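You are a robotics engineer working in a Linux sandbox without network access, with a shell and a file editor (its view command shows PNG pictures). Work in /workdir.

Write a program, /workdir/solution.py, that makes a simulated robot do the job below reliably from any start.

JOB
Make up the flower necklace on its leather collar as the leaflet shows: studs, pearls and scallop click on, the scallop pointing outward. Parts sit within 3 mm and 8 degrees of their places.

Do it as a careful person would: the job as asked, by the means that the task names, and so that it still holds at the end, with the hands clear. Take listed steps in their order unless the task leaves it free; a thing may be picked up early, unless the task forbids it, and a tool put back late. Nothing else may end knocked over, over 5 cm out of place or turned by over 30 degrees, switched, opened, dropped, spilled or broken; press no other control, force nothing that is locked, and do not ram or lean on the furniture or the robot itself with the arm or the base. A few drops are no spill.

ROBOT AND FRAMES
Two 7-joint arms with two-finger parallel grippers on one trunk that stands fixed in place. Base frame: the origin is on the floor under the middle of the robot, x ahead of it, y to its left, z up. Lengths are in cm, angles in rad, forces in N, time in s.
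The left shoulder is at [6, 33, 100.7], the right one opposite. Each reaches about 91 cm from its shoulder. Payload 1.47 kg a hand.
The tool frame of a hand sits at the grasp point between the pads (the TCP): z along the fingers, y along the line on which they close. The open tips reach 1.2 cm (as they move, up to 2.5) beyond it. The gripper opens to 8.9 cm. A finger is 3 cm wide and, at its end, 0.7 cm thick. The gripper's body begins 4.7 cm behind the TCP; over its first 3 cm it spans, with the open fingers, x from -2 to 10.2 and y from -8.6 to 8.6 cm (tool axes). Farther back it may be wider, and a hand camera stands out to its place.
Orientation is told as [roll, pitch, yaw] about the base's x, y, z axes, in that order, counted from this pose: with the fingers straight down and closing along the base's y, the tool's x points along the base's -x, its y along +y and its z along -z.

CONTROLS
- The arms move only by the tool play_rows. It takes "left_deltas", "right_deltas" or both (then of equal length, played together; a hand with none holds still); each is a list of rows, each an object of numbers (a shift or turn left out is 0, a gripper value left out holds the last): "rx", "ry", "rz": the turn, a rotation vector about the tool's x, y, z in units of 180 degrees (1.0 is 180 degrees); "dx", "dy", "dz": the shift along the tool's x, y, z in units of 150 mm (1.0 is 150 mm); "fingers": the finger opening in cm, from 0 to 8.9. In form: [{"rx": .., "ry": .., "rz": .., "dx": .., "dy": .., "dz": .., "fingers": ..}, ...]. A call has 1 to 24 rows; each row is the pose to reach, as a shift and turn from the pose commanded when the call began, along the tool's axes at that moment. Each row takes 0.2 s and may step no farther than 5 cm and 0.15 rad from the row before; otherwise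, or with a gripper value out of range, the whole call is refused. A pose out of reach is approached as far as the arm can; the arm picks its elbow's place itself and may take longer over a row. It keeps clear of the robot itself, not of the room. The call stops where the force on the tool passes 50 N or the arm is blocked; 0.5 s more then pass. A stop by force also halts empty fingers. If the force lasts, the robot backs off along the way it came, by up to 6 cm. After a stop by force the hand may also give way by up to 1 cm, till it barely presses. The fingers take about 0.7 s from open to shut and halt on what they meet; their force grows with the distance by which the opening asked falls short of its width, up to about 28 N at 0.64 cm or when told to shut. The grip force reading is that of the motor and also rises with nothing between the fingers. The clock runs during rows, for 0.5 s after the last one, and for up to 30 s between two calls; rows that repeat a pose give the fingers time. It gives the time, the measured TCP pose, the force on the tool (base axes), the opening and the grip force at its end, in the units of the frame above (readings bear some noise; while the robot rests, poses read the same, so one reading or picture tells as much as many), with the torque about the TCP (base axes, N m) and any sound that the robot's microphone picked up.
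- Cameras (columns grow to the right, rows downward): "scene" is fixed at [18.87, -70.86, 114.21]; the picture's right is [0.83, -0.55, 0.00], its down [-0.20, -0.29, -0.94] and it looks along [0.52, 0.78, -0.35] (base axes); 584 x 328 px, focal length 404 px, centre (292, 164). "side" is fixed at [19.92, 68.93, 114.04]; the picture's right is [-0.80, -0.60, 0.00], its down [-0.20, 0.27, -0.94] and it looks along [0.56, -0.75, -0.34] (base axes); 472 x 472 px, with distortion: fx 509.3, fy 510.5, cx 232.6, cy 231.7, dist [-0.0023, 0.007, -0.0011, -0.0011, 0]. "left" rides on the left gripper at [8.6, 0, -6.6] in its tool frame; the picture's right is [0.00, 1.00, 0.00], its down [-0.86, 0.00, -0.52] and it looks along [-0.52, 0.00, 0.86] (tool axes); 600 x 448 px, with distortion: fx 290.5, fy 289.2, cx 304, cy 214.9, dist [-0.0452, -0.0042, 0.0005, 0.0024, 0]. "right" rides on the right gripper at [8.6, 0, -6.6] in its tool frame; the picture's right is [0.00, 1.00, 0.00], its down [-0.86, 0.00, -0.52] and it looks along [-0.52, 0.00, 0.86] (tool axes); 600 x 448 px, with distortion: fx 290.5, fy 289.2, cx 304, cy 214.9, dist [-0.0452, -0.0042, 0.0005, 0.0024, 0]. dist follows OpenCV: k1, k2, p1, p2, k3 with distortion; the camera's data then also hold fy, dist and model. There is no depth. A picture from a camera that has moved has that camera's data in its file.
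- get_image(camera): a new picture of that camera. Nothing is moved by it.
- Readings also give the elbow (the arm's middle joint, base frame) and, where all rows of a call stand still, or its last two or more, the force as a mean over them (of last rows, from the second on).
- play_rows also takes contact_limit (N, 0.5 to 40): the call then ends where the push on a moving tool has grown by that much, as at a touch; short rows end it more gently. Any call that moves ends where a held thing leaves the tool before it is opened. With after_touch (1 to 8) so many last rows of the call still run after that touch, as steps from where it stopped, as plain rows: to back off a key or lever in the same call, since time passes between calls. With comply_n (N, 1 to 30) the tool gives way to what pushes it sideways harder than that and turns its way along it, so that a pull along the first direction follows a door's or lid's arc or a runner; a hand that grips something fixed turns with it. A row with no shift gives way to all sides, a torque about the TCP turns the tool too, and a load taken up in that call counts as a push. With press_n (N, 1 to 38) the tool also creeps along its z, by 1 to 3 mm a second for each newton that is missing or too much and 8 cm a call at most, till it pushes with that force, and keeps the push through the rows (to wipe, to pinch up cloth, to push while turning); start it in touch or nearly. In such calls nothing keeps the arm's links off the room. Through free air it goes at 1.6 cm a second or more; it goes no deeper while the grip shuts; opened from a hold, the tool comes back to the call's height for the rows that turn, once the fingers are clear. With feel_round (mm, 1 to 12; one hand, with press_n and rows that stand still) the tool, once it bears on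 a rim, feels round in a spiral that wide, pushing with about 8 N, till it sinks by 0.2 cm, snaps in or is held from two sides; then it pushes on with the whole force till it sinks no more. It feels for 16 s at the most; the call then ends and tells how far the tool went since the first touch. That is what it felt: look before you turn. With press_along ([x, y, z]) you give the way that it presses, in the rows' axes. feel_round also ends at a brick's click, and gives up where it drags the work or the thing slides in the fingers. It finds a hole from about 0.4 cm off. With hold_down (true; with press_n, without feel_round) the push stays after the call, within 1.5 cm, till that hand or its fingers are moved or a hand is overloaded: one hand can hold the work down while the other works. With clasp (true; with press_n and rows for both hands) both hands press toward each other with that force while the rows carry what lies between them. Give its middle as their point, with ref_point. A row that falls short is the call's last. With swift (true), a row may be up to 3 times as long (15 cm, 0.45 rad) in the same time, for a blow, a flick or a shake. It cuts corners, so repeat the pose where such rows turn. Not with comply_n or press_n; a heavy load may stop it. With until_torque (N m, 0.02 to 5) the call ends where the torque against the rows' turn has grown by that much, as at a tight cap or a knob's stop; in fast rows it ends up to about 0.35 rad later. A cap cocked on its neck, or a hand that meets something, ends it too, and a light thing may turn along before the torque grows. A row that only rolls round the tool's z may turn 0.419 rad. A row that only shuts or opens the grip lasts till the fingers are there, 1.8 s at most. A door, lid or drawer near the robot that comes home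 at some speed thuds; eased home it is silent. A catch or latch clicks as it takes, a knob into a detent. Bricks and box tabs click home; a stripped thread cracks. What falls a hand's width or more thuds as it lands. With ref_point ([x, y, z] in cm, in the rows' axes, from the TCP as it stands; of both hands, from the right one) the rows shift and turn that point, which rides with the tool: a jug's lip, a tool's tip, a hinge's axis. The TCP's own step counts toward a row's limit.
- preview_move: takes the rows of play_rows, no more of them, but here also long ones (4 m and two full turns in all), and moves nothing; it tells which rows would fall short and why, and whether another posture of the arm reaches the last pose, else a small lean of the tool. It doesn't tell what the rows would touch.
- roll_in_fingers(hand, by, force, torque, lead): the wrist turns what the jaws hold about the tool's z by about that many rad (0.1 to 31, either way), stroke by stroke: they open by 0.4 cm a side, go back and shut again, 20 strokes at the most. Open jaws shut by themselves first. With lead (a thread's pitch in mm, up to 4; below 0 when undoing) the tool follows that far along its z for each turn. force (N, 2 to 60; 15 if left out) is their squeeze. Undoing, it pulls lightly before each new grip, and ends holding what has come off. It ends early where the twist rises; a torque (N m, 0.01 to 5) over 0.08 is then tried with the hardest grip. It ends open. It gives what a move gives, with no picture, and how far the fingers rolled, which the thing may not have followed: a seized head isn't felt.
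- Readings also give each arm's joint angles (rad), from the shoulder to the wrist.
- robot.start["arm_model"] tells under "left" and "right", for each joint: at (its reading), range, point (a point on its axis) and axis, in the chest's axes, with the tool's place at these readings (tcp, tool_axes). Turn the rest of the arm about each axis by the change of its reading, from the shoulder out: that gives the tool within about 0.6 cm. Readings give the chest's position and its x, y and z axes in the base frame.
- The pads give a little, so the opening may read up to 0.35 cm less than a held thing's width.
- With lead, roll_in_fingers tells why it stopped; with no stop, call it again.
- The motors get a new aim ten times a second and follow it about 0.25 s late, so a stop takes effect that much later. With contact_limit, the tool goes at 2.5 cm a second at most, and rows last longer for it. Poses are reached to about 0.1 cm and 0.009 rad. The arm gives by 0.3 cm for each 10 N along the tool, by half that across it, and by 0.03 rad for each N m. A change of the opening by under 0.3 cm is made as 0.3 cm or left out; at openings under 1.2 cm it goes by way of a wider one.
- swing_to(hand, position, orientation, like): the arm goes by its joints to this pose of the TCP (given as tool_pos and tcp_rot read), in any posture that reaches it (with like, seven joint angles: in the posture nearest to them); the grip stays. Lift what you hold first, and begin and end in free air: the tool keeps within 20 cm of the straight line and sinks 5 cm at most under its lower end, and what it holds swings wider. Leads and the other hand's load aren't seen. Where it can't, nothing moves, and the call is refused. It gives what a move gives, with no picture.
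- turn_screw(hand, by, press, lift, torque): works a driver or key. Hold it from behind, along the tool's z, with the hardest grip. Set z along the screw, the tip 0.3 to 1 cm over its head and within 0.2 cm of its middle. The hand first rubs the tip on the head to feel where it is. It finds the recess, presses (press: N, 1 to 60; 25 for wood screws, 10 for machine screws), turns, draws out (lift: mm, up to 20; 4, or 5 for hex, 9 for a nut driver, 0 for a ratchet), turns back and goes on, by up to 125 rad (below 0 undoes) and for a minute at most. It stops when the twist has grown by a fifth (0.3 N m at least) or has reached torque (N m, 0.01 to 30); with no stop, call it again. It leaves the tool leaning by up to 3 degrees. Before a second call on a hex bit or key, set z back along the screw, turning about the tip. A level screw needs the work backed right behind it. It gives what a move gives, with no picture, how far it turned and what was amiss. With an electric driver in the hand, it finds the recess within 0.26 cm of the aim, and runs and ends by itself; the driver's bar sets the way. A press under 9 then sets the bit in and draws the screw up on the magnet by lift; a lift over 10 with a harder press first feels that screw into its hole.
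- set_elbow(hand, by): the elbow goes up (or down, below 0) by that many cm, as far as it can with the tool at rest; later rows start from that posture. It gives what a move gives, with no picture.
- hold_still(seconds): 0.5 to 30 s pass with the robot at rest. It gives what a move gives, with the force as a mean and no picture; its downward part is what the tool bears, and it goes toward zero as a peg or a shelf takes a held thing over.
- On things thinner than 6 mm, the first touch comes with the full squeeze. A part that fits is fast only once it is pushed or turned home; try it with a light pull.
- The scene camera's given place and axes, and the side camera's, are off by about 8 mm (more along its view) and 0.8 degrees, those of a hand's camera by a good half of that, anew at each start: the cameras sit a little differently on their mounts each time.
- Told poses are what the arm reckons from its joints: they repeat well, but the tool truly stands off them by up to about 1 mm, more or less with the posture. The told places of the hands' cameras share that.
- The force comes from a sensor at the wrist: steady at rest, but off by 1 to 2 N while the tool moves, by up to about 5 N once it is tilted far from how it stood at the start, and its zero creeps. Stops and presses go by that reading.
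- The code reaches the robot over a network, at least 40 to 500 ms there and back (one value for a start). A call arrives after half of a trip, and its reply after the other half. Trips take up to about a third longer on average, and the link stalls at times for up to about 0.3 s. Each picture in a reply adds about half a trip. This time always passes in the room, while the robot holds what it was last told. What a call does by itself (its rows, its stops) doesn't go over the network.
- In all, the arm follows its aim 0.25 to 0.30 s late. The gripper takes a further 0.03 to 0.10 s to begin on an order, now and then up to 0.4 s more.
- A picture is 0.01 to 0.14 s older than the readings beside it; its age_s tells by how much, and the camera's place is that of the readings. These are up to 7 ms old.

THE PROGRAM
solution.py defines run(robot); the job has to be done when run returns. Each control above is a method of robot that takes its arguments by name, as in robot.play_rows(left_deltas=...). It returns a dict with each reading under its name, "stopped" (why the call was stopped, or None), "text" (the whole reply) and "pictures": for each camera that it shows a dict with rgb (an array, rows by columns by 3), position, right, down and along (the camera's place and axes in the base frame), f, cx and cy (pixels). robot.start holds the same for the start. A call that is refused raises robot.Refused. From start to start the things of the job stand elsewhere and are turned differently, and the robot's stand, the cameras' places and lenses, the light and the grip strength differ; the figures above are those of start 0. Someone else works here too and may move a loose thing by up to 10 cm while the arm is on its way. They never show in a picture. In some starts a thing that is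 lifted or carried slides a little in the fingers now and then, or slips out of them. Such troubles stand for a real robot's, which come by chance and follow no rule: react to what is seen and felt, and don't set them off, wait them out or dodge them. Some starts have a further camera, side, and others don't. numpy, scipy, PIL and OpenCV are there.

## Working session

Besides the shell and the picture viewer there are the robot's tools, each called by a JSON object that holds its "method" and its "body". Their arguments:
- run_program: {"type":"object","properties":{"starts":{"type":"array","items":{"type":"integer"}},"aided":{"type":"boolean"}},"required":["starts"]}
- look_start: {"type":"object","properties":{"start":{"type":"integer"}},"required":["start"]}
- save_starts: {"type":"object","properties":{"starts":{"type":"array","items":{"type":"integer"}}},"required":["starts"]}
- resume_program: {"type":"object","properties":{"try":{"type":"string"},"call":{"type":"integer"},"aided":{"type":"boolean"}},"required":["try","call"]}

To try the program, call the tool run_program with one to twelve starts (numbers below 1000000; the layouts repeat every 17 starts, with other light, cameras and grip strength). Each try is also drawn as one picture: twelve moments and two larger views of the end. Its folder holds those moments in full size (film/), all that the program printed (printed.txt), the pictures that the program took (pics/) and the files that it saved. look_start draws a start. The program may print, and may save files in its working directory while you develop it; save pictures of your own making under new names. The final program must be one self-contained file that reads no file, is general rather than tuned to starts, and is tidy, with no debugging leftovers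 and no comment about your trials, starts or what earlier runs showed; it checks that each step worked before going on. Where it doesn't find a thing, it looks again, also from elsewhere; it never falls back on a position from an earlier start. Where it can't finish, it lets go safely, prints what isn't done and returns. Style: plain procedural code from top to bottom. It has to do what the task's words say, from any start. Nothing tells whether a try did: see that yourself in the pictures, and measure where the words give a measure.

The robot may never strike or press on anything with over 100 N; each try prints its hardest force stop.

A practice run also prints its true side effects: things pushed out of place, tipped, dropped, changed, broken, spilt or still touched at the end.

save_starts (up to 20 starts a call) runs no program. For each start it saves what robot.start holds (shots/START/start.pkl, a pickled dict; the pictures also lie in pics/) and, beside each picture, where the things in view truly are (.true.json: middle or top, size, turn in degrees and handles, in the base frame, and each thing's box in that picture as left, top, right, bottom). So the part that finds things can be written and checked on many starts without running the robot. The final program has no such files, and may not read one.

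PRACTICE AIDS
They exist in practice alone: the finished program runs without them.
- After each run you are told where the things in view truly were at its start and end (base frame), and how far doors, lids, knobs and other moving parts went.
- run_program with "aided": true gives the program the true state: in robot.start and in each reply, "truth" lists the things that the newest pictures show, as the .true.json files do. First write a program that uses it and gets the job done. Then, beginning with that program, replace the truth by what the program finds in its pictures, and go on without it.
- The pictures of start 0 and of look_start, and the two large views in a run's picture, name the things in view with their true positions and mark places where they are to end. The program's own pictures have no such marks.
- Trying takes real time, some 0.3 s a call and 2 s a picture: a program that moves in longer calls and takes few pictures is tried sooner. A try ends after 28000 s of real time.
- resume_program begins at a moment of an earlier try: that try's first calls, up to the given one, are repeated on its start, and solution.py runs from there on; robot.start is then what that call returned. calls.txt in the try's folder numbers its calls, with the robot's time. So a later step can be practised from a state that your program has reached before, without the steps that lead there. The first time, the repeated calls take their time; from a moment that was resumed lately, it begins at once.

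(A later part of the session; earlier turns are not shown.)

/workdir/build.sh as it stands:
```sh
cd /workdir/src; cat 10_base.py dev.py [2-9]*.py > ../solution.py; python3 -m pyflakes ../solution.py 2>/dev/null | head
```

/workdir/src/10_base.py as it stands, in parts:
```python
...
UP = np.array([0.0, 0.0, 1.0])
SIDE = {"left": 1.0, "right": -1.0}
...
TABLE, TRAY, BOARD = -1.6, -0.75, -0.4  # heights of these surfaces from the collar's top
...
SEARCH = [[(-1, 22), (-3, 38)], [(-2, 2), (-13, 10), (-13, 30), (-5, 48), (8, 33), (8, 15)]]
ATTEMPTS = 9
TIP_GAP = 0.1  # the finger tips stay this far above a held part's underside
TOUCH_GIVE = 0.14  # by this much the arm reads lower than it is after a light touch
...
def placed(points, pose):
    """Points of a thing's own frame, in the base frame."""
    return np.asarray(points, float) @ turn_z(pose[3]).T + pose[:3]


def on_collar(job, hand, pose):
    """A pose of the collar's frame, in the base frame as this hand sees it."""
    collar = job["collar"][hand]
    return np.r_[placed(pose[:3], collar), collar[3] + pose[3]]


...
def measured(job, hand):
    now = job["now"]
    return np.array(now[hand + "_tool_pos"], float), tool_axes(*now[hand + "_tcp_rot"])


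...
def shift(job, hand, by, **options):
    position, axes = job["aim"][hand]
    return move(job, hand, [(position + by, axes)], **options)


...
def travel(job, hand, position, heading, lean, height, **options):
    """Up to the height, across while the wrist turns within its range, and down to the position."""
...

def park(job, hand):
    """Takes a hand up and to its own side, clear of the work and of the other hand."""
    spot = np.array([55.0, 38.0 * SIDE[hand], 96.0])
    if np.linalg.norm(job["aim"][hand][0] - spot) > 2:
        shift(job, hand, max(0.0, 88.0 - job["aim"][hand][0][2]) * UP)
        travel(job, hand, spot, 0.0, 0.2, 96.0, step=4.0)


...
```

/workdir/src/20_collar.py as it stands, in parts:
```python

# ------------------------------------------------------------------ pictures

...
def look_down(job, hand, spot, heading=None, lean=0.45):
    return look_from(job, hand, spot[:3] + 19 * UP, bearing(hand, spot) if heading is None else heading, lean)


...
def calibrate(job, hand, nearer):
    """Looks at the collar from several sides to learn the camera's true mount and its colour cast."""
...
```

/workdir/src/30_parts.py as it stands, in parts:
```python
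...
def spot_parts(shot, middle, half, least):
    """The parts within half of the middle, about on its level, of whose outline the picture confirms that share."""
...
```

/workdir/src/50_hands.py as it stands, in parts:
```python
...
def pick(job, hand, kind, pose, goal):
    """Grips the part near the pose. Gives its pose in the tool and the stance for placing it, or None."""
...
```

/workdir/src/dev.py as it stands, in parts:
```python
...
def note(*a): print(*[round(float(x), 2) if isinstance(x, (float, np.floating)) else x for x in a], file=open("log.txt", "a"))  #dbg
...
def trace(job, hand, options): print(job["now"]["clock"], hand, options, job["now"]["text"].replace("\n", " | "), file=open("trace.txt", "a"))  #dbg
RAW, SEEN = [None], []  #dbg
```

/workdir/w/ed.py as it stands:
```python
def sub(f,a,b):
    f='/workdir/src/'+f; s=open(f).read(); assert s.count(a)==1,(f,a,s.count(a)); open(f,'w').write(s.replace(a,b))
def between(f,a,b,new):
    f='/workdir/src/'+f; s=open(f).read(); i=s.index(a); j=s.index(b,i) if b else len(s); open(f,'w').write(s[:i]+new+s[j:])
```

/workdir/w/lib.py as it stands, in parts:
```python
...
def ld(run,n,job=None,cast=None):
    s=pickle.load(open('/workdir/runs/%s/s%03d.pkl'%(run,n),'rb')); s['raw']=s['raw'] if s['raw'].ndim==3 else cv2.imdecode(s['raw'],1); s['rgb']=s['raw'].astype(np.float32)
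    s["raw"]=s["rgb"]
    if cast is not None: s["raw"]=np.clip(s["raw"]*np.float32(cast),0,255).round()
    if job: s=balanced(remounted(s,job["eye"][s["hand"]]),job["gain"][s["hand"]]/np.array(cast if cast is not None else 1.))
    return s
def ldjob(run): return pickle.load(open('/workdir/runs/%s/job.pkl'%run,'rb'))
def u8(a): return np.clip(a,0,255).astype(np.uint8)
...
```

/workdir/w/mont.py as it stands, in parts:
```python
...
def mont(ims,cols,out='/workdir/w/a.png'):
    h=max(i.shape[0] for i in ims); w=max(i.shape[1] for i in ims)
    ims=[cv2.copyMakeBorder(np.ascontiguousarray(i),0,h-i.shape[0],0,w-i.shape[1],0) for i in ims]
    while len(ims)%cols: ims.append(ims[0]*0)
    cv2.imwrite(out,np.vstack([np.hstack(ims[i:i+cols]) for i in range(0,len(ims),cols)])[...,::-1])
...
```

```bash
cd /workdir && cat src/50_hands.py src/60_job.py
```

```text
# ------------------------------------------------------------------ handling a part

def feel_down(job, hand, fast, slow, limit=2.5, sideways=(0.0, 0.0)):
    """Lowers the hand, the last stretch gently, until it touches. True if it did."""
    position, axes = job["aim"][hand]
    drops = np.linspace(0, fast, int(np.ceil(fast / 0.45)) + 1)[1:] if fast > 0 else [0.0]
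    drops = np.r_[drops, np.linspace(max(fast, 0), fast + slow, int(np.clip(slow / 0.11, 1, 23 - len(drops))) + 1)[1:]]
    return not play(job, hand, [(position + np.r_[sideways, -drop], axes) for drop in drops], contact_limit=limit)


def holds(job, hand, kind):
    return -0.45 < job["now"][hand + "_grip_width"] - 2 * RADIUS[kind] < 0.25


def in_hand(tool, held):
    """The pose of a held part, from the tool's pose and the part's pose in the tool."""
    return np.r_[tool[0] + tool[1] @ held[:3], heading_of(tool[1]) + held[3]]


def in_tool(tool, pose):
    return np.r_[(pose[:3] - tool[0]) @ tool[1], pose[3] - heading_of(tool[1])]


def see_held(shot, kind, held):
    return fit_part([shot], kind, in_hand(shot["tool"], held), yaw_slack=0.001 if kind == "scallop" else 3.0)


def nearest(parts, kind, point, reach):
    poses = [pose for name, pose in parts if name == kind and apart(pose, point) < reach]
    return min(poses, key=lambda pose: apart(pose, point), default=None)


def triangulate(shots, kind, poses):
    """A part's pose from where two pictures show it, and how well they bear it out."""
    rays = [pose[:3] + 0.6 * UP - shot["place"] for shot, pose in zip(shots, poses)]
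    along = np.linalg.lstsq(np.c_[rays[0], -rays[1]], shots[1]["place"] - shots[0]["place"], rcond=None)[0]
    return fit_part(shots, kind, np.r_[shots[0]["place"] + along[0] * rays[0] - 0.6 * UP, poses[0][3]], z_slack=1.0)


def let_go(job, hand):
    """Opens the fingers a little and lifts them straight up, clear of what stands near."""
    if job["now"][hand + "_grip_force"] > 5 and job["now"][hand + "_grip_width"] > 0.5:
        set_fingers(job, hand, job["now"][hand + "_grip_width"] + 0.7)
    position = job["aim"][hand][0]
    tips = position - 2.9 * UP
    shift(job, hand, max(2.5, safe_height(job, hand, tips, tips) - tips[2]) * UP, step=1.0)


def pick(job, hand, kind, pose, goal):
    """Grips the part near the pose. Gives its pose in the tool and the stance for placing it, or None."""
    heading, _, lean = plan_grasp(job, hand, kind, pose, goal)
    above = look_down(job, hand, pose, heading, lean)
    note_parts(job, hand, above, pose, 12)
    note_ledges(job, hand, above, pose)
    pose = nearest(job["loose"], kind, pose, 2.0)
    plan = None if pose is None else plan_grasp(job, hand, kind, pose, goal)
    if plan is None:
        note("not there")  #dbg
        return None
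    heading, _, lean = plan
    opening, lift = 2 * RADIUS[kind] + 1.0, max(2.2, safe_height(job, hand, pose, pose) - pose[2])
    position = pose[:3] + lift * UP - stance(heading, lean) @ grasp_point(job, hand, kind, lean)
    if not travel(job, hand, position, heading, lean, position[2] + 0.5, fingers=opening, settle=3, step=2.0):
        return None
    close = photo(job, hand)
    again = nearest(spot_parts(close, pose, 2.0, 0.5), kind, pose, 1.5)
    if again is None:
        note("gone")  #dbg
        return None
    found, support = triangulate([above, close], kind, [pose, again])
    note("at", found, support, found[2] - job["collar"][hand][2])  #dbg
    if support < 0.6 or not TABLE - 0.5 < found[2] - job["collar"][hand][2] < 1.8:
        return None
    pose[:] = found
    heading, put_heading, lean = plan = plan_grasp(job, hand, kind, pose, goal) or plan
    axes = stance(heading, lean)
    position = pose[:3] - axes @ grasp_point(job, hand, kind, lean)
    drop = max(job["aim"][hand][0][2] - position[2], safe_height(job, hand, pose, pose) - pose[2])
    if not travel(job, hand, position + drop * UP, heading, lean, position[2] + drop, step=2.0):
        return None
    rise = TIP_GAP + (tip_depth(2 * RADIUS[kind]) - tip_depth(opening)) * np.cos(lean)
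    touched = feel_down(job, hand, drop + rise - 0.55, 1.1, limit=2.0)
    floor = measured(job, hand)[0][2]
    higher = floor + rise + TOUCH_GIVE - position[2]  # what the touch says against the pictures
    note("touch", touched, higher, force(job, hand))  #dbg
    if not touched or abs(higher) > 0.3 + 0.05 * job["vary"]:
        let_go(job, hand)
        return None
    pose[2] += np.clip(0.6 * higher, -0.15, 0.15)
    shift(job, hand, 0.5 * UP)
    move(job, hand, [(np.r_[position[:2], floor + rise], axes)])
    set_fingers(job, hand, 0.0)
    note("grip", job["now"][hand + "_grip_width"], job["now"][hand + "_grip_force"], force(job, hand), measured(job, hand)[0][2] - floor - rise)  #dbg
    if holds(job, hand, kind):
        shot = photo(job, hand)
        expected = in_tool(shot["tool"], pose)
        expected[1] = job["middle"][hand]
        gripped, support = see_held(shot, kind, expected)
        note("held", in_tool(shot["tool"], gripped), in_tool(shot["tool"], gripped) - in_tool(shot["tool"], pose), support)  #dbg
        if support > 0.45 and apart(gripped, pose) < 0.35:
            job["loose"] = [(name, other) for name, other in job["loose"] if other is not pose]
            job["middle"][hand] = (job["middle"][hand] + in_tool(shot["tool"], gripped)[1]) / 2
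            turned = 0.0 if kind in ROUND else gripped[3] - pose[3] - wrap(heading_of(shot["tool"][1]) - heading)
            return in_tool(shot["tool"], gripped), put_heading - turned, lean
    set_fingers(job, hand, opening)
    let_go(job, hand)
    return None


def carry(job, hand, kind, held, target, heading, lean):
    """Brings the held part to the target, just over what is in the way. False if it is lost."""
    start = in_hand(job["aim"][hand], held)
    level = max(safe_height(job, hand, start, target - 0.7 * UP), start[2] + 1.5)
    position = target - stance(heading, lean) @ held[:3]
    if not shift(job, hand, (level - start[2]) * UP, step=1.5) or not holds(job, hand, kind):
        return False
    across = position + (level - target[2]) * UP
    if not travel(job, hand, across, heading, lean, across[2], step=2.5) or not holds(job, hand, kind):
        return False
    return move(job, hand, [(position, stance(heading, lean))], step=0.5, contact_limit=4.0) and holds(job, hand, kind)


def thread(job, hand, place, held):
    """Lines the held part up over its post by sight, and lowers it on. True once it is on."""
    kind, pose, post_top = place
    nudges = [np.zeros(3)] * 2 + [0.1 * toward(k * 2.4) for k in range(5)]
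    for _ in range(14):
        shot = photo(job, hand)
        track_collar(job, hand, shot)
        part, support = see_held(shot, kind, held)
        goal = on_collar(job, hand, pose)
        slid = apart(part, in_hand(shot["tool"], held))
        error = goal[:3] - part[:3] + nudges[0]
        note("line up", shot["n"], error, "slid", slid, support, "yaw", wrap(part[3] - goal[3], np.pi / 3))  #dbg
        if support < 0.4 or slid > 0.12:
            return False
        over = part[2] - goal[2] - (post_top - pose[2])
        if np.hypot(*error[:2]) > 0.12:
            shift(job, hand, np.r_[error[:2], 0.35 - over])
            continue
        feel_down(job, hand, 0, over + post_top - pose[2] + 0.2, 3.0, error[:2])
        high = in_hand(measured(job, hand), held)[2] - goal[2]
        note("down", high, job["now"]["stopped"] and 1, force(job, hand))  #dbg
        if not holds(job, hand, kind):
            return False
        if high < post_top - pose[2] - (0.2 if "flower" in kind else 0.14):
            if high > 0.3:
                feel_down(job, hand, 0, high + 0.3, 4.0)
                note("down again", in_hand(measured(job, hand), held)[2] - goal[2], force(job, hand))  #dbg
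            return True
        nudges.pop(0)
        if not nudges:
            break
        shift(job, hand, 0.65 * UP)
    return False


def set_down(job, hand, kind, held, lean):
    """Lowers the held part onto a free spot of the board, to be gripped afresh."""
    things = obstacles(job, hand)
    things = things[things[:, 3] > job["collar"][hand][2] + BOARD + 0.1]
    spots = [on_collar(job, hand, (x, y * SIDE[hand], BOARD, 0))[:3] for x, y in ((-9.7, 10), (-10.3, 7.5), (-7.5, 10.8), (-9.7, -10))]
    spot = max(spots, key=lambda spot: min(2.5, (np.hypot(*(things[:, :2] - spot[:2]).T) - things[:, 2]).min()))
    carry(job, hand, kind, held, spot + 1.0 * UP, heading_of(job["aim"][hand][1]), lean)
    if holds(job, hand, kind):
        feel_down(job, hand, min(in_hand(job["aim"][hand], held)[2] - spot[2] - 1.0, 4.0), 2.4)


def sits(job, hand, place, shot):
    """Whether the picture shows the part at its place, and turned as it should be."""
    kind, pose, _ = place
    track_collar(job, hand, shot)
    goal = on_collar(job, hand, pose)
    part = nearest(spot_parts(shot, goal, 2.0, 0.5), kind, goal, 1.0)
    if part is None:
        note("does not sit")  #dbg
        return False
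    part = fit_part([shot], kind, np.r_[on_level(shot, project(shot, part[:3] + 0.6 * UP), goal[2] + 0.65)[0] - 0.6 * UP, part[3]])[0]
    turned = 0.0 if kind in ROUND else wrap(part[3] - goal[3], 2 * np.pi if kind == "scallop" else np.pi / 3)
    note("sits", kind, part[:3] - goal[:3], np.degrees(turned))  #dbg
    return apart(part, goal) < 0.25 and abs(turned) < 0.09


def press(job, hand, place, limits):
    """Presses on a part with the shut finger tips, with one force after the other till it clicks."""
    kind, pose, _ = place
    top = on_collar(job, hand, pose)[:3] + HEIGHT[kind] * UP
    heading, lean = plan_press(job, hand, top)
    axes = stance(heading, lean)
    position = top - 0.6 * np.sin(lean) * toward(heading) - axes @ PRESS_POINT
    lift = safe_height(job, hand, top, top) + 0.5 - top[2]
    if (travel(job, hand, position + lift * UP, heading, lean, position[2] + lift, fingers=0.0, settle=3, step=2.0)
            and feel_down(job, hand, lift - 0.5, 1.0) and abs(measured(job, hand)[0][2] - position[2]) < 0.4):
        start = measured(job, hand)[0]  #dbg
        note("press", wrap(heading), lean, "touch", start[2] - position[2], force(job, hand))  #dbg
        way = -UP - 0.26 * toward(bearing(hand, top))  # the outstretched arm gives upward and outward
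        for limit in limits:
            aim = job["aim"][hand][0]
            rows = [(aim + way * depth, axes) for depth in np.linspace(0, 0.125 * limit, 21)[1:]]
            if play(job, hand, rows, **({"contact_limit": limit} if limit < 50 else {})):  # at 50 N any call stops
                shift(job, hand, -way * 0.125 * limit, step=0.5)
            note("pressed", job["clicks"], limit, force(job, hand) @ turn_z(bearing(hand, top)), (measured(job, hand)[0] - start) @ turn_z(bearing(hand, top)))  #dbg
            if job["clicks"]:
                break
    let_go(job, hand)


# ------------------------------------------------------------------ the job

def survey(job, hand, spots):
    """Looks over the table at these spots for loose parts."""
    take_turn(job, hand)
    for ahead, outward in spots:
        middle = job["collar"][hand][:3] + [ahead, outward * SIDE[hand], TRAY]
        note_parts(job, hand, look_at(job, hand, middle, 0.0, 0.45, 24), middle, 16)
    note("loose", [(k[:3], p[:2].round(1).tolist()) for k, p in job["loose"]])  #dbg


def misses(job, pose):
    return sum(apart(pose, spot) < 1.0 for spot in job["missed"])


def choose(job, place):
    """A hand and a loose part that it can bring to the place, or None. A stray on the board goes first."""
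    kind, target, _ = place
    goal, collar = on_collar(job, "left", target), job["collar"]["left"]
    its_side = goal[:2] + [0, 25 * np.sign(target[1])]
    poses = [pose for name, pose in job["loose"] if name == kind]
    for pose in sorted(poses, key=lambda pose: (misses(job, pose) // 3, apart(pose, collar) > 15, apart(pose, its_side))):
        for hand in sorted(SIDE, key=lambda hand: apart(pose, shoulder(hand)) + apart(goal, shoulder(hand))):
            if plan_grasp(job, hand, kind, pose, on_collar(job, hand, target)):
                return hand, pose
    return None


def find_part(job, place):
    """Like choose, but searches the table if no promising part is known."""
    for spots in SEARCH:
        for hand in sorted(SIDE, key=lambda hand: -SIDE[hand] * place[1][1]):
            choice = choose(job, place)
            if choice and misses(job, choice[1]) < 3:
                return choice
            survey(job, hand, spots)
    return choose(job, place)


def look_again(job, hand, place, spot):
    """Looks down at where a part was let go. True if it sits at its place; else notes what lies there."""
    goal = on_collar(job, hand, place[1])
    middle = goal[:3] if apart(spot, goal) < 3 else np.r_[spot[:2], job["collar"][hand][2] + BOARD]
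    shot = look_down(job, hand, middle)
    if apart(spot, goal) < 6 and sits(job, hand, place, shot):
        return True
    note_parts(job, hand, shot, middle, 12)
    return False


def put_on(job, hand, place, loose):
    """One go at bringing a loose part onto its post. True if it is then seen to sit there."""
    kind, pose, post_top = place
    take_turn(job, hand)
    grasp = pick(job, hand, kind, loose, on_collar(job, hand, pose))
    if grasp is None:
        job["missed"].append(loose.copy())
        return False
    held, heading, lean = grasp
    hover = on_collar(job, hand, (pose[0], pose[1], post_top + 0.45, 0))[:3]
    threaded = carry(job, hand, kind, held, hover, heading, lean) and thread(job, hand, place, held)
    if not threaded: note("TROUBLE", holds(job, hand, kind), job["now"]["stopped"], job["now"]["text"].split("chest axes")[-1][60:])  #dbg
    if not threaded and holds(job, hand, kind):
        set_down(job, hand, kind, held, lean)
    spot = in_hand(job["aim"][hand], held)
    let_go(job, hand)
    return threaded and sits(job, hand, place, photo(job, hand)) or look_again(job, hand, place, spot)


def fit_on(job, place):
    """Puts a part on its place and, unless it is a flower, presses it home. False if it isn't on."""
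    for attempt in range(ATTEMPTS):
        note("=====", place, attempt, job["now"]["clock"])  #dbg
        job["vary"], job["clicks"] = min(0.5 * attempt, 2.0), 0
        choice = find_part(job, place)
        if choice is None and attempt > 0:
            return False
        if choice and put_on(job, choice[0], place, choice[1]):
            break
    else:
        return False
    hand = choice[0]
    goal = on_collar(job, hand, place[1])
    job["loose"] = [(kind, pose) for kind, pose in job["loose"] if apart(pose, goal) > 1.0]
    job["done"].append(place)
    if "flower" in place[0]:
        return True
    for limits in ((26.0, 40.0), (40.0, 50.0), (50.0,)):
        press(job, hand, place, limits)
        if job["clicks"]:
            return True
        track_collar(job, hand, look_down(job, hand, goal))
    job["doubts"].append(f"the {describe(place)} is on its post, but was not heard to click")
    return True


def inspect(job, places):
    """Looks the places over from above, and strikes off those whose parts are not seen in place."""
    take_turn(job, "right")
    shot = look_down(job, "right", placed([-4.0, 0, -2.0], job["collar"]["right"]))
    for place in places:
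        if not sits(job, "right", place, shot):
            job["done"].remove(place)
            if look_again(job, "right", place, on_collar(job, "right", place[1])):
                job["done"].append(place)


def describe(place):
    return "{} at ({:.1f}, {:.1f}) on the collar".format(place[0], *place[1][:2])


def make_up(job):
    """Does the leaflet's steps in order, as far as they work."""
    for hand in ("right", "left"):
        park(job, hand)
    collar = find_collar(job)
    if collar is None:
        job["doubts"].append("the collar was not found")
        return
    job["collar"] = dict.fromkeys(SIDE, collar)
    for hand in ("right", "left"):
        take_turn(job, hand)
        if not (calibrate(job, hand, 0.0) or calibrate(job, hand, 2.0)):
            job["doubts"].append(f"the {hand} hand's camera does not see the collar well enough")
            return
        survey(job, hand, SEARCH[0])
    flowers, clicking = STEPS[0], sum(STEPS[1:], [])
    for _ in range(3):  # the flowers lie loose till the studs are on, so they are checked again together
        if not all(fit_on(job, place) for place in flowers if place not in job["done"]):
            return
        inspect(job, flowers)
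        if len(job["done"]) == len(flowers):
            break
    else:
        return
    if all(fit_on(job, place) for place in clicking):
        inspect(job, clicking)


def run(robot):
    job = {"robot": robot, "now": robot.start, "dice": np.random.default_rng(0),
           "vary": 0.0,  # how far a repeated attempt may stray from the best grasp
           "clicks": 0,  # clicks heard since work on the present place began
           "eye": {hand: np.zeros(6) for hand in SIDE},  # each hand camera's mounting error,
           "gain": {hand: np.ones(3) for hand in SIDE},  # its colour correction,
           "mount": {hand: [] for hand in SIDE},  # and the tool's told pose in it
           "middle": dict.fromkeys(SIDE, 0.0),  # where along the tool's y the fingers centre a part
           "home": {},  # the collar's first pose, as each hand sees it
           "loose": [], "ledges": [], "missed": [], "done": [], "doubts": []}
    job["aim"] = {hand: measured(job, hand) for hand in SIDE}
    make_up(job)
    for hand in SIDE:
        park(job, hand)
    undone = job["doubts"] + [f"the {describe(place)} is not in place" for place in sum(STEPS, []) if place not in job["done"]]
    print("Not done: " + "; ".join(undone) + "." if undone else "The necklace is made up.")
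```

```bash
cd /workdir && cat src/dev.py w/ed.py w/lib.py w/st1.py w/ev2.py; ls; ls tries 2>/dev/null | tail -15
```

```text
import pickle, time  #dbg
np.set_printoptions(precision=2, suppress=True, linewidth=200)  #dbg
def note(*a): print(*[round(float(x), 2) if isinstance(x, (float, np.floating)) else x for x in a], file=open("log.txt", "a"))  #dbg
def keep(job, shot, hand, reply):  #dbg
    pickle.dump(dict(shot, rgb=None, hand=hand, truth=reply.get("truth"), raw=cv2.imencode(".png", RAW[0])[1]), open("s%03d.pkl" % shot["n"], "wb"))  #dbg
    pickle.dump({k: job[k] for k in ("eye", "collar", "gain", "home")}, open("job.pkl", "wb"))  #dbg
    job["calls"] = job.get("calls", 0) + 1  #dbg
    print("pic", shot["n"], file=open("trace.txt", "a"))  #dbg
    for t in reply.get("truth") or []:  #dbg
        q = (np.array(t.get("centre", [0, 0, 0])) - shot["tool"][0]) @ shot["tool"][1]  #dbg
        if np.linalg.norm(q - [-0.5, 0, 2.2]) < 1.5: note("  true", shot["n"], q, t.get("tilt"), t.get("yaw"))  #dbg
def trace(job, hand, options): print(job["now"]["clock"], hand, options, job["now"]["text"].replace("\n", " | "), file=open("trace.txt", "a"))  #dbg
RAW, SEEN = [None], []  #dbg
def sub(f,a,b):
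    f='/workdir/src/'+f; s=open(f).read(); assert s.count(a)==1,(f,a,s.count(a)); open(f,'w').write(s.replace(a,b))
def between(f,a,b,new):
    f='/workdir/src/'+f; s=open(f).read(); i=s.index(a); j=s.index(b,i) if b else len(s); open(f,'w').write(s[:i]+new+s[j:])
import sys,glob,pickle,os,numpy as np
src=''.join(open(f).read() for f in sorted(glob.glob('/workdir/src/[0-9]*.py')))
exec(open('/workdir/src/dev.py').read()); exec(src)
from mont import mont
def ld(run,n,job=None,cast=None):
    s=pickle.load(open('/workdir/runs/%s/s%03d.pkl'%(run,n),'rb')); s['raw']=s['raw'] if s['raw'].ndim==3 else cv2.imdecode(s['raw'],1); s['rgb']=s['raw'].astype(np.float32)
    s["raw"]=s["rgb"]
    if cast is not None: s["raw"]=np.clip(s["raw"]*np.float32(cast),0,255).round()
    if job: s=balanced(remounted(s,job["eye"][s["hand"]]),job["gain"][s["hand"]]/np.array(cast if cast is not None else 1.))
    return s
def ldjob(run): return pickle.load(open('/workdir/runs/%s/job.pkl'%run,'rb'))
def u8(a): return np.clip(a,0,255).astype(np.uint8)
import json
def truth(start):
    out={}
    for f in glob.glob('/workdir/shots/%d/pics/*.true.json'%start):
        for t in json.load(open(f))['things']:
            k={'turquoise stud':'stud','pearl':'pearl'}.get(t['name']) or {3.0:'yellow flower',3.4:'white flower',4.0:'red flower'}[t['size'][0]]
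            out[tuple(t['centre'][:2])]=(k,np.array([*t['centre'][:2],74.82,np.radians(t['yaw'])]))
    return list(out.values())
RUNS=[('009_start%d'%s,s) for s in (1,2)]+[('010_start%d'%s,s) for s in range(3,11)]
def leather(run,hand,job):
    ns=range(1,8) if hand=='left' else range(10,17)
    return np.median([np.median(sample(s['rgb'],project(s,level_grid(placed([-5.8,0,0],job['collar'][hand]),2,.2))),axis=(0,1)) for s in (ld(run,n,job) for n in ns)],axis=0)

def note(*a): pass
def drawp(im,sh,k,p,col=(0,255,0),sc=1,off=(0,0)):
    pts,_=silhouette(sh,k,p)
    for q in (project(sh,placed(pts,p))+.5-off)*sc-.5: cv2.circle(im,(int(round(q[0])),int(round(q[1]))),0,col,-1)
def crop(sh,box=(190,170,410,390),sc=2,parts=()):
    im=cv2.resize(u8(sh['rgb'])[box[1]:box[3],box[0]:box[2]],None,fx=sc,fy=sc,interpolation=cv2.INTER_CUBIC)
    for k,p in parts: drawp(im,sh,k,p,sc=sc,off=box[:2])
    cv2.putText(im,str(sh['n']),(3,15),0,.5,(255,255,255)); return im
import re,glob,sys
for f in sorted(sum([glob.glob('/workdir/runs/%s/log.txt'%a) for a in sys.argv[1:]],[])):
    print(f.split('/')[3]); kind=None; out={}
    for l in open(f):
        if l.startswith('====='): kind=l.split("'")[1].split()[-1]; out.setdefault(kind,[]).append(''); first=True
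        elif l.startswith('held'): out[kind][-1]+='h%d '%(100*float(l.split()[-1]))
        elif l.startswith('line up') and first:
            m=re.search(r'slid (\S+) (\S+)',l); out[kind][-1]+='s%d/%d '%(100*float(m[1]),100*float(m[2])); first=False
        elif l.startswith('  true') and int(l.split()[-2])>1: out[kind][-1]+='T%s '%l.split()[-2]
        elif l.startswith('down '): out[kind][-1]+='d%d '%(100*float(l.split()[1])) if 'again' not in l else 'A '
        elif l.startswith(('gone','not there','does not','TROUBLE')): out[kind][-1]+=l.split()[0]+' '
        elif l.startswith('pressed'): out[kind][-1]+='p%s '%l.split()[1]
    for k,v in out.items(): print('  ',k,'| '.join(v))
from held import *
import lib,time
def work(run):
    job=ldjob(run); txt=open('/workdir/runs/%s/log.txt'%run).read()
    if 'home' not in job:
        job['home']={m[1]:np.array(m[2].split(),float) for m in re.finditer(r'^mount (\w+) \[[^\]]*\] \[([^\]]*)\]',txt,re.M)}
    job['collar']=dict(job['home']); rec=[]; lib.note=lambda *a: rec.append(a); E=[];N=[];t0=time.time()
    for c in cases(run):
        for n in c['ups']+[c['ups'][-1]+1]:
            s=ld(run,n,job); rec.clear(); track_collar(job,s['hand'],s); col=job['collar'][s['hand']]
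            N.append(rec[0][1] if rec else 0)
            posts=placed(np.c_[np.array(TALL_POSTS+PEARL_POSTS),np.zeros(11)],col)
            T=np.array([t['centre'][:2] for t in s['truth'] if abs(t['centre'][2]-(76.0 if t['size'][0]>2 else 76.3))<.05 and apart(t['centre'],col)<12 and min(apart(t['centre'],p) for p in posts)<.7 and apart(t['centre'],s['tool'][0])>3]+[[0,0]])[:-1]
            if len(T)>=2:
                e=np.array([posts[np.argmin([apart(t,p) for p in posts]),:2]-t for t in T]); E.append((round(float(np.linalg.norm(e,axis=1).mean()),2),n,N[-1]))
    print(run,'n',sorted(N)[:5],'err med',np.median([e[0] for e in E]),sorted(E)[-3:],'%.2fs'%((time.time()-t0)/len(N)))
for r in sys.argv[1:]: work(r)
build.sh
pics
runs
shots
solution.py
src
start0
w
```

```bash
cd /workdir && python3 - <<'E'
import re,glob,numpy as np
np.set_printoptions(precision=2,suppress=True,linewidth=200)
for run in sorted(glob.glob('runs/016*')):
    J={'left':[],'right':[]};P={'left':[],'right':[]}
    for l in open(run+'/trace.txt'):
        for h in J:
            m=re.search(h+r'_joint angles: \[([^\]]*)\]',l); p=re.search(h+r'_tool_pos: \[([^\]]*)\]',l)
            if m: J[h].append(np.array(m[1].split(','),float)); P[h].append(np.array(p[1].split(','),float))
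    for h in J:
        j=np.array(J[h]);p=np.array(P[h]); pk=(abs(p[:,2]-96)<.5)&(abs(abs(p[:,1])-38)<1)
        print(run[5:],h,'min',j.min(0)[:6],'max',j.max(0)[:6],'park',np.median(j[pk],axis=0) if pk.any() else None)
E
```

```text
016_start1100 left min [-0.05 -0.23 -0.72  0.85 -0.17 -0.16] max [1.   1.12 0.56 2.44 0.45 1.37] park [ 0.14 -0.05 -0.25  2.18  0.01  0.82 -0.11]
016_start1100 right min [-0.18 -0.5  -0.86  0.99 -0.37  0.01] max [1.43 1.08 0.4  2.36 0.72 1.45] park [ 0.07 -0.05 -0.18  2.17  0.02  0.82 -0.12]
016_start1101 left min [-0.04 -0.4  -0.67  0.85 -0.11 -0.07] max [0.99 1.16 0.55 2.3  0.43 1.41] park [ 0.08 -0.05 -0.19  2.17  0.02  0.82 -0.12]
016_start1101 right min [-0.34 -0.06 -0.54  0.96 -0.46 -0.05] max [1.03 1.11 0.78 2.48 0.2  1.33] park [-0.19 -0.05  0.08  2.17  0.03  0.82 -0.13]
016_start1102 left min [ 0.04 -0.53 -1.15  0.82 -0.51 -0.13] max [1.55 1.27 0.28 2.43 0.89 1.33] park [ 0.52 -0.06 -0.62  2.19 -0.03  0.81 -0.09]
016_start1102 right min [-0.04 -0.41 -0.89  1.01 -0.33 -0.01] max [1.44 1.07 0.22 2.48 0.76 1.28] park [ 0.34 -0.06 -0.44  2.17 -0.01  0.82 -0.1 ]
016_start1103 left min [ 1.45 -1.69 -2.23  0.87 -1.96  0.49] max [ 3.07 -0.49 -1.24  2.18 -0.6   1.78] park [ 1.67 -1.16 -1.27  2.07 -1.2   1.46  0.67]
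016_start1103 right min [-0.13 -0.3  -0.95  1.   -0.4   0.01] max [1.46 1.06 0.26 2.48 0.8  1.31] park [ 0.37 -0.06 -0.47  2.18 -0.01  0.81 -0.1 ]
016_start1104 left min [-0.05 -0.43 -0.65  0.81 -0.12 -0.15] max [0.96 1.17 0.57 2.49 0.39 1.48] park [ 0.06 -0.05 -0.17  2.17  0.02  0.82 -0.12]
016_start1104 right min [-0.54 -0.15 -0.57  1.   -0.29 -0.06] max [1.06 1.06 0.6  2.48 0.31 1.25] park [-0.03 -0.05 -0.08  2.18  0.03  0.82 -0.13]
016_start1105 left min [-0.12 -0.4  -0.7   0.85 -0.2  -0.04] max [1.   1.15 0.63 2.47 0.43 1.39] park [ 0.03 -0.05 -0.14  2.18  0.02  0.81 -0.12]
016_start1105 right min [-0.77 -0.07 -0.41  0.98 -0.78 -0.02] max [0.89 1.2  0.96 2.48 0.09 1.28] park [-0.61 -0.05  0.5   2.17  0.06  0.82 -0.15]
016_start1106 left min [-0.07 -0.29 -0.68  0.81 -0.16 -0.12] max [0.98 1.17 0.59 2.38 0.44 1.42] park [ 0.08 -0.05 -0.18  2.18  0.02  0.82 -0.12]
016_start1106 right min [-0.75 -0.07 -0.51  0.98 -0.63 -0.01] max [0.99 1.15 0.95 2.33 0.17 1.26] park [-0.33 -0.05  0.21  2.17  0.04  0.82 -0.14]
016_start1107 left min [-0.75 -0.26 -0.4   0.83 -0.38  0.03] max [0.87 1.1  0.59 2.39 0.27 1.24] park [ 0.03 -0.05 -0.14  2.18  0.02  0.81 -0.12]
016_start1107 right min [-0.48 -0.06 -0.49  1.02 -0.61 -0.04] max [0.97 1.13 0.83 2.34 0.12 1.24] park [-0.21 -0.05  0.1   2.18  0.03  0.82 -0.13]
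016_start13 left min [-0.14 -0.35 -0.7   0.84 -0.54 -0.07] max [1.01 1.15 0.55 2.45 0.45 1.32] park [ 0.08 -0.06 -0.19  2.18  0.01  0.82 -0.12]
016_start13 right min [-0.62 -0.31 -0.36  1.   -0.73 -0.33] max [0.88 1.2  0.85 2.6  0.32 1.43] park [-0.13 -0.05  0.02  2.17  0.03  0.82 -0.13]
016_start88 left min [-0.09 -0.41 -1.27  0.82 -0.17  0.02] max [1.23 1.17 0.23 2.2  0.91 1.33] park [ 0.55 -0.06 -0.65  2.17 -0.03  0.82 -0.08]
016_start88 right min [-0.76 -0.07 -0.4   1.   -0.62 -0.  ] max [0.88 1.12 0.96 2.4  0.1  1.27] park [-0.17 -0.05  0.07  2.17  0.03  0.82 -0.13]
```

```bash
cd /workdir && python3 - <<'E'
import sys; sys.path.insert(0,'w')
from ed import *
between('10_base.py','def park(job, hand):','# ------------------------------------------------------------------ pictures','''def awkward(job, hand):
    """Whether the arm's elbow is turned so far out or in that its joints soon meet their ends."""
    joints = job["now"][hand + "_joint angles"]
    return max(abs(joints[0]), abs(joints[2]), abs(joints[4])) > 1.3 or joints[1] < -0.6


def park(job, hand):
    """Takes a hand up and to its own side, clear of the work and of the other hand. True if it is there."""
    spot = PARKED * [1, SIDE[hand], 1]
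    if np.linalg.norm(job["aim"][hand][0] - spot) > 2:
        shift(job, hand, max(0.0, (spot[2] if awkward(job, hand) else 88.0) - job["aim"][hand][0][2]) * UP)
        if not awkward(job, hand):
            travel(job, hand, spot, 0.0, 0.2, spot[2], step=4.0)
    if job["aim"][hand][0][2] > spot[2] - 5 and (awkward(job, hand) or np.linalg.norm(job["aim"][hand][0] - spot) > 2):
        try:
            job["now"] = job["robot"].swing_to(hand=hand, position=spot.tolist(), orientation=[0.0, 0.2, np.pi], like=EASY_POSTURE)
            trace(job, hand, "swing")  #dbg
            job["aim"][hand] = measured(job, hand)
        except job["robot"].Refused as why:
            print(f"The {hand} arm cannot swing aside: {why}")
            travel(job, hand, spot, 0.0, 0.2, spot[2], step=4.0)
        note("SWUNG", hand, job["aim"][hand][0], job["now"][hand + "_joint angles"])  #dbg
    return np.linalg.norm(job["aim"][hand][0] - spot) < 8


def take_turn(job, hand):
    """Makes room for this hand and eases its posture. False if the other hand stays in the way."""
    if awkward(job, hand):
        park(job, hand)
    return park(job, "left" if hand == "right" else "right")


''')
sub('10_base.py','ATTEMPTS = 9\n','''PARKED = np.array([59.0, 44.0, 96.0])  # where the left hand waits; the right one waits opposite
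EASY_POSTURE = [0.1, 0.1, -0.1, 2.0, 0.0, 0.8, 0.0]
ATTEMPTS = 9
''')
sub('60_job.py','''    take_turn(job, hand)
    for ahead, outward in spots:''','''    if not take_turn(job, hand):
        return
    for ahead, outward in spots:''')
sub('60_job.py','''    take_turn(job, hand)
    grasp = pick(job, hand, kind, loose, on_collar(job, hand, pose))
''','''    grasp = pick(job, hand, kind, loose, on_collar(job, hand, pose)) if take_turn(job, hand) else None
''')
sub('60_job.py','''    take_turn(job, "right")
    shot = look_down(job, "right", placed([-4.0, 0, -2.0], job["collar"]["right"]))
''','''    if not take_turn(job, "right"):
        job["doubts"].append("the necklace could not be looked over")
        return
    shot = look_down(job, "right", placed([-4.0, 0, -2.0], job["collar"]["right"]))
''')
sub('60_job.py','''        take_turn(job, hand)
        if not (calibrate(job, hand, 0.0) or calibrate(job, hand, 2.0)):
''','''        if not (take_turn(job, hand) and (calibrate(job, hand, 0.0) or calibrate(job, hand, 2.0))):
''')
E
grep -n "scallop" runs/016_start13/log.txt | head -20; tail -25 runs/016_start13/log.txt | cut -c1-250
```

```text
378:===== ('scallop', (-8.12, 0.0, 0.0, 3.141592653589793), 0.55) 0 922.6
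383:===== ('scallop', (-8.12, 0.0, 0.0, 3.141592653589793), 0.55) 1 995.0
  true 118 [-0.9  -0.02  2.18] 0 -25.0
collar 113 [71.71 -2.92 75.66  0.01]
line up 118 [-0.08 -0.03 -1.  ] slid 0.02 0.7 yaw 0.0
down 0.09 1 [1.2 1.4 0.8]
collar 130 [71.65 -3.07 75.63 -0.01]
sits pearl [-0.01 -0.06  0.05] 0.0
press 0.32 0.27 touch -0.04 [ 0.2 -0.3  0.5]
pressed 0 26.0 [ 0.   -0.95  1.7 ] [-0.02  0.02 -0.03]
pressed 0 40.0 [-0.6  -0.86  3.2 ] [ 0.11 -0.08 -0.05]
collar 120 [71.69 -3.06 75.65 -0.01]
press 0.32 0.27 touch -0.07 [ 0.8 -0.4  0.5]
pressed 0 40.0 [-0.6  -0.86  2.9 ] [ 0.18 -0.11 -0.02]
pressed 0 50.0 [-0.19 -0.57  2.7 ] [ 0.46 -0.65 -0.24]
collar 97 [71.54 -2.95 75.66 -0.01]
collar 105 [71.54 -2.97 75.67 -0.01]
===== ('scallop', (-8.12, 0.0, 0.0, 3.141592653589793), 0.55) 0 922.6
loose []
loose [('pea', [80.7, -11.1])]
loose [('pea', [80.6, -11.7]), ('pea', [92.7, 11.0]), ('pea', [95.6, 11.5]), ('pea', [95.4, 12.8])]
loose [('pea', [92.7, 11.0]), ('pea', [95.6, 11.5]), ('pea', [95.4, 12.8]), ('stu', [72.5, -10.0]), ('pea', [80.4, -11.2])]
===== ('scallop', (-8.12, 0.0, 0.0, 3.141592653589793), 0.55) 1 995.0
loose [('pea', [92.7, 11.0]), ('pea', [95.6, 11.5]), ('pea', [95.4, 12.8]), ('stu', [72.5, -10.0]), ('pea', [80.4, -11.2])]
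loose [('pea', [92.7, 11.0]), ('pea', [95.6, 11.5]), ('pea', [95.4, 12.8]), ('stu', [72.5, -10.0]), ('pea', [80.7, -11.1])]
loose [('pea', [95.6, 11.5]), ('stu', [72.5, -10.0]), ('pea', [80.6, -11.7]), ('pea', [92.7, 11.0]), ('pea', [95.4, -2.9]), ('pea', [95.4, 12.8])]
loose [('pea', [95.6, 11.5]), ('stu', [72.5, -10.0]), ('pea', [92.7, 11.0]), ('pea', [95.4, -2.9]), ('pea', [95.4, 12.8]), ('pea', [80.5, -11.2])]Traceback (most recent call last):
  File "<stdin>", line 3, in <module>
  File "/workdir/w/ed.py", line 4, in between
    f='/workdir/src/'+f; s=open(f).read(); i=s.index(a); j=s.index(b,i) if b else len(s); open(f,'w').write(s[:i]+new+s[j:])
                                                           ~~~~~~~^^^^^
ValueError: substring not found
```

```bash
cd /workdir && tail -14 src/10_base.py; head -4 src/20_collar.py; python3 - <<'E'
import sys; sys.path.insert(0,'w')
from ed import *
between('10_base.py','def park(job, hand):',None,'''def awkward(job, hand):
    """Whether the arm's elbow is turned so far out or in that its joints soon meet their ends."""
    joints = job["now"][hand + "_joint angles"]
    return max(abs(joints[0]), abs(joints[2]), abs(joints[4])) > 1.3 or joints[1] < -0.6


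def park(job, hand):
    """Takes a hand up and to its own side, clear of the work and of the other hand. True if it is there."""
    spot = PARKED * [1, SIDE[hand], 1]
    if np.linalg.norm(job["aim"][hand][0] - spot) > 2:
        shift(job, hand, max(0.0, (spot[2] if awkward(job, hand) else 88.0) - job["aim"][hand][0][2]) * UP)
        if not awkward(job, hand):
            travel(job, hand, spot, 0.0, 0.2, spot[2], step=4.0)
    if job["aim"][hand][0][2] > spot[2] - 5 and (awkward(job, hand) or np.linalg.norm(job["aim"][hand][0] - spot) > 2):
        try:
            job["now"] = job["robot"].swing_to(hand=hand, position=spot.tolist(), orientation=[0.0, 0.2, np.pi], like=EASY_POSTURE)
            trace(job, hand, "swing")  #dbg
            job["aim"][hand] = measured(job, hand)
        except job["robot"].Refused as why:
            print(f"The {hand} arm cannot swing aside: {why}")
            travel(job, hand, spot, 0.0, 0.2, spot[2], step=4.0)
        note("SWUNG", hand, job["aim"][hand][0], job["now"][hand + "_joint angles"])  #dbg
    return np.linalg.norm(job["aim"][hand][0] - spot) < 8


def take_turn(job, hand):
    """Makes room for this hand and eases its posture. False if the other hand stays in the way."""
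    if awkward(job, hand):
        park(job, hand)
    return park(job, "left" if hand == "right" else "right")

''')
sub('10_base.py','ATTEMPTS = 9\n','''PARKED = np.array([59.0, 44.0, 96.0])  # where the left hand waits; the right one waits opposite
EASY_POSTURE = [0.1, 0.1, -0.1, 2.0, 0.0, 0.8, 0.0]
ATTEMPTS = 9
''')
sub('60_job.py','''    take_turn(job, hand)
    for ahead, outward in spots:''','''    if not take_turn(job, hand):
        return
    for ahead, outward in spots:''')
sub('60_job.py','''    take_turn(job, hand)
    grasp = pick(job, hand, kind, loose, on_collar(job, hand, pose))
''','''    grasp = pick(job, hand, kind, loose, on_collar(job, hand, pose)) if take_turn(job, hand) else None
''')
sub('60_job.py','''    take_turn(job, "right")
    shot = look_down(job, "right", placed([-4.0, 0, -2.0], job["collar"]["right"]))
''','''    if not take_turn(job, "right"):
        job["doubts"].append("the necklace could not be looked over")
        return
    shot = look_down(job, "right", placed([-4.0, 0, -2.0], job["collar"]["right"]))
''')
sub('60_job.py','''        take_turn(job, hand)
        if not (calibrate(job, hand, 0.0) or calibrate(job, hand, 2.0)):
''','''        if not (take_turn(job, hand) and (calibrate(job, hand, 0.0) or calibrate(job, hand, 2.0))):
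''')
E
grep -n "loose" runs/016_start13/log.txt | head -3 | cut -c1-500; ls runs/016_start13 | tail -12; cat w/held.py
```

```text
    return move(job, hand, goals, **options)


def park(job, hand):
    """Takes a hand up and to its own side, clear of the work and of the other hand."""
    spot = np.array([55.0, 38.0 * SIDE[hand], 96.0])
    if np.linalg.norm(job["aim"][hand][0] - spot) > 2:
        shift(job, hand, max(0.0, 88.0 - job["aim"][hand][0][2]) * UP)
        travel(job, hand, spot, 0.0, 0.2, 96.0, step=4.0)


def take_turn(job, hand):
    park(job, "left" if hand == "right" else "right")


# ------------------------------------------------------------------ pictures

def as_shot(picture):
10:loose [('stu', [59.2, -26.7]), ('whi', [73.2, -26.7]), ('yel', [59.1, -39.5]), ('stu', [73.1, -33.1]), ('stu', [66.1, -33.1]), ('pea', [59.1, -33.1]), ('pea', [66.2, -26.7]), ('pea', [73.1, -39.5])]
19:loose [('stu', [59.2, -26.7]), ('whi', [73.2, -26.7]), ('yel', [59.1, -39.5]), ('stu', [73.1, -33.1]), ('stu', [66.1, -33.1]), ('pea', [59.1, -33.1]), ('pea', [66.2, -26.7]), ('pea', [73.1, -39.5]), ('red', [71.1, 27.4]), ('whi', [63.3, 22.0]), ('yel', [78.9, 32.8]), ('stu', [70.2, 21.0]), ('stu', [65.0, 34.7]), ('pea', [64.2, 28.4]), ('pea', [72.0, 33.7]), ('pea', [77.2, 20.1])]
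379:loose []
s145.pkl
s146.pkl
s147.pkl
s148.pkl
s149.pkl
s150.pkl
s151.pkl
s152.pkl
s153.pkl
s154.pkl
solution.py
trace.txt
from lib import *
import re
def cases(run):
    """(kind, n_close, n_held, [n_lineups], held pose in tool) from the log and trace"""
    out=[];kind=None;lines=open('/workdir/runs/%s/log.txt'%run).read().split('\n')
    for i,l in enumerate(lines):
        if l.startswith('====='): kind=l.split("'")[1]; cur=None
        elif l.startswith('at '): at=np.array(re.findall(r'\[([^\]]*)\]',l)[0].split(),float)
        elif l.startswith('touch'): touch=float(l.split()[2])
        elif l.startswith('held'):
            a=[np.array(x.split(),float) for x in re.findall(r'\[([^\]]*)\]',l)]
            cur=dict(run=run,kind=kind,held=a[0],shift=a[1],ups=[],at=at,touch=touch,downs=[]); out.append(cur)
        elif l.startswith('line up'): cur['ups'].append(int(l.split()[2]))
        elif l.startswith('down ') and 'again' not in l: cur['downs'].append(float(l.split()[1]))
    return [c for c in out if c['ups']]
R12=['011_start0']+['012_start%d'%s for s in range(11,17)]
def zoom(sh,kind,pose,half=26,sc=7,reach=2):
    c=project(sh,pose[:3]+0.7*UP).round().astype(int); box=(c[0]-half,c[1]-half,c[0]+half,c[1]+half)
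    im=cv2.resize(u8(255*(np.clip(sh['rgb'],0,255)/255)**.7)[box[1]:box[3],box[0]:box[2]],None,fx=sc,fy=sc,interpolation=cv2.INTER_CUBIC)
    pts,nor=silhouette(sh,kind,pose); px=project(sh,placed(pts,pose)); e,f=nearest_edges(sh,kind,px,nor,reach)
    for q in (px+.5-box[:2])*sc-.5: cv2.circle(im,(int(round(q[0])),int(round(q[1]))),1,(0,255,0),-1)
    for q in (e[f]+.5-box[:2])*sc-.5: cv2.circle(im,(int(round(q[0])),int(round(q[1]))),1,(255,0,255),-1)
    cv2.putText(im,str(sh['n']),(3,15),0,.5,(255,255,255)); return im
```

```bash
cd /workdir/w && cat mont.py | head -20; python3 - <<'E'
from lib import *
import lib
run='016_start13'; job=ldjob(run)
print(job['gain'])
ims=[]
for n in (8,9):
    s=ld(run,n,job); SEEN.clear()
    for ahead,out in SEARCH[0][n-8:n-7]:
        mid=job['collar']['right'][:3]+[ahead,-out,TRAY]
        p=spot_parts(s,mid,16,.63)
        print(n,[(k,q[:2].round(1).tolist(),round(b,2),round(su,2)) for k,q,b,su in SEEN])
        print([ (t['name'],t['centre'],t.get('yaw')) for t in s['truth'] if 'scall' in t['name']])
    ims+= [u8(s['raw']),u8(s['rgb'])]
mont(ims,2)
E
```

```text
import sys,pickle,cv2,numpy as np
def mont(ims,cols,out='/workdir/w/a.png'):
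    h=max(i.shape[0] for i in ims); w=max(i.shape[1] for i in ims)
    ims=[cv2.copyMakeBorder(np.ascontiguousarray(i),0,h-i.shape[0],0,w-i.shape[1],0) for i in ims]
    while len(ims)%cols: ims.append(ims[0]*0)
    cv2.imwrite(out,np.vstack([np.hstack(ims[i:i+cols]) for i in range(0,len(ims),cols)])[...,::-1])
def pic(f):
    r=pickle.load(open(f,'rb'))
    return list(r['pictures'].values())[0]
if __name__=='__main__':
    mont([pic(f)['rgb'] for f in sys.argv[2:]],int(sys.argv[1]))
{'left': array([0.91, 0.88, 0.93]), 'right': array([0.71, 1.16, 1.68])}
8 [('white flower', [73.2, -26.7], 0.9, np.float64(0.84)), ('white flower', [65.1, -39.7], 0.86, np.float64(0.5)), ('stud', [73.2, -33.2], 0.95, np.float64(0.98)), ('stud', [66.1, -33.2], 0.94, np.float64(0.9)), ('stud', [59.1, -26.7], 0.94, np.float64(0.85)), ('pearl', [66.2, -26.7], 0.94, np.float64(1.0)), ('pearl', [73.1, -39.6], 0.93, np.float64(1.0)), ('pearl', [59.1, -33.1], 0.93, np.float64(1.0))]
[]
9 [('white flower', [65.5, -39.6], 0.95, np.float64(0.44)), ('white flower', [73.2, -26.7], 0.89, np.float64(1.0)), ('yellow flower', [59.1, -39.5], 0.94, np.float64(0.99)), ('stud', [66.1, -33.1], 0.95, np.float64(0.9)), ('stud', [73.1, -33.1], 0.95, np.float64(0.93)), ('pearl', [59.1, -33.0], 0.93, np.float64(1.0)), ('pearl', [66.1, -26.7], 0.93, np.float64(1.0)), ('pearl', [73.1, -39.5], 0.91, np.float64(1.0)), ('pearl', [55.5, -56.5], 0.55, np.float64(0.0))]
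[]
```

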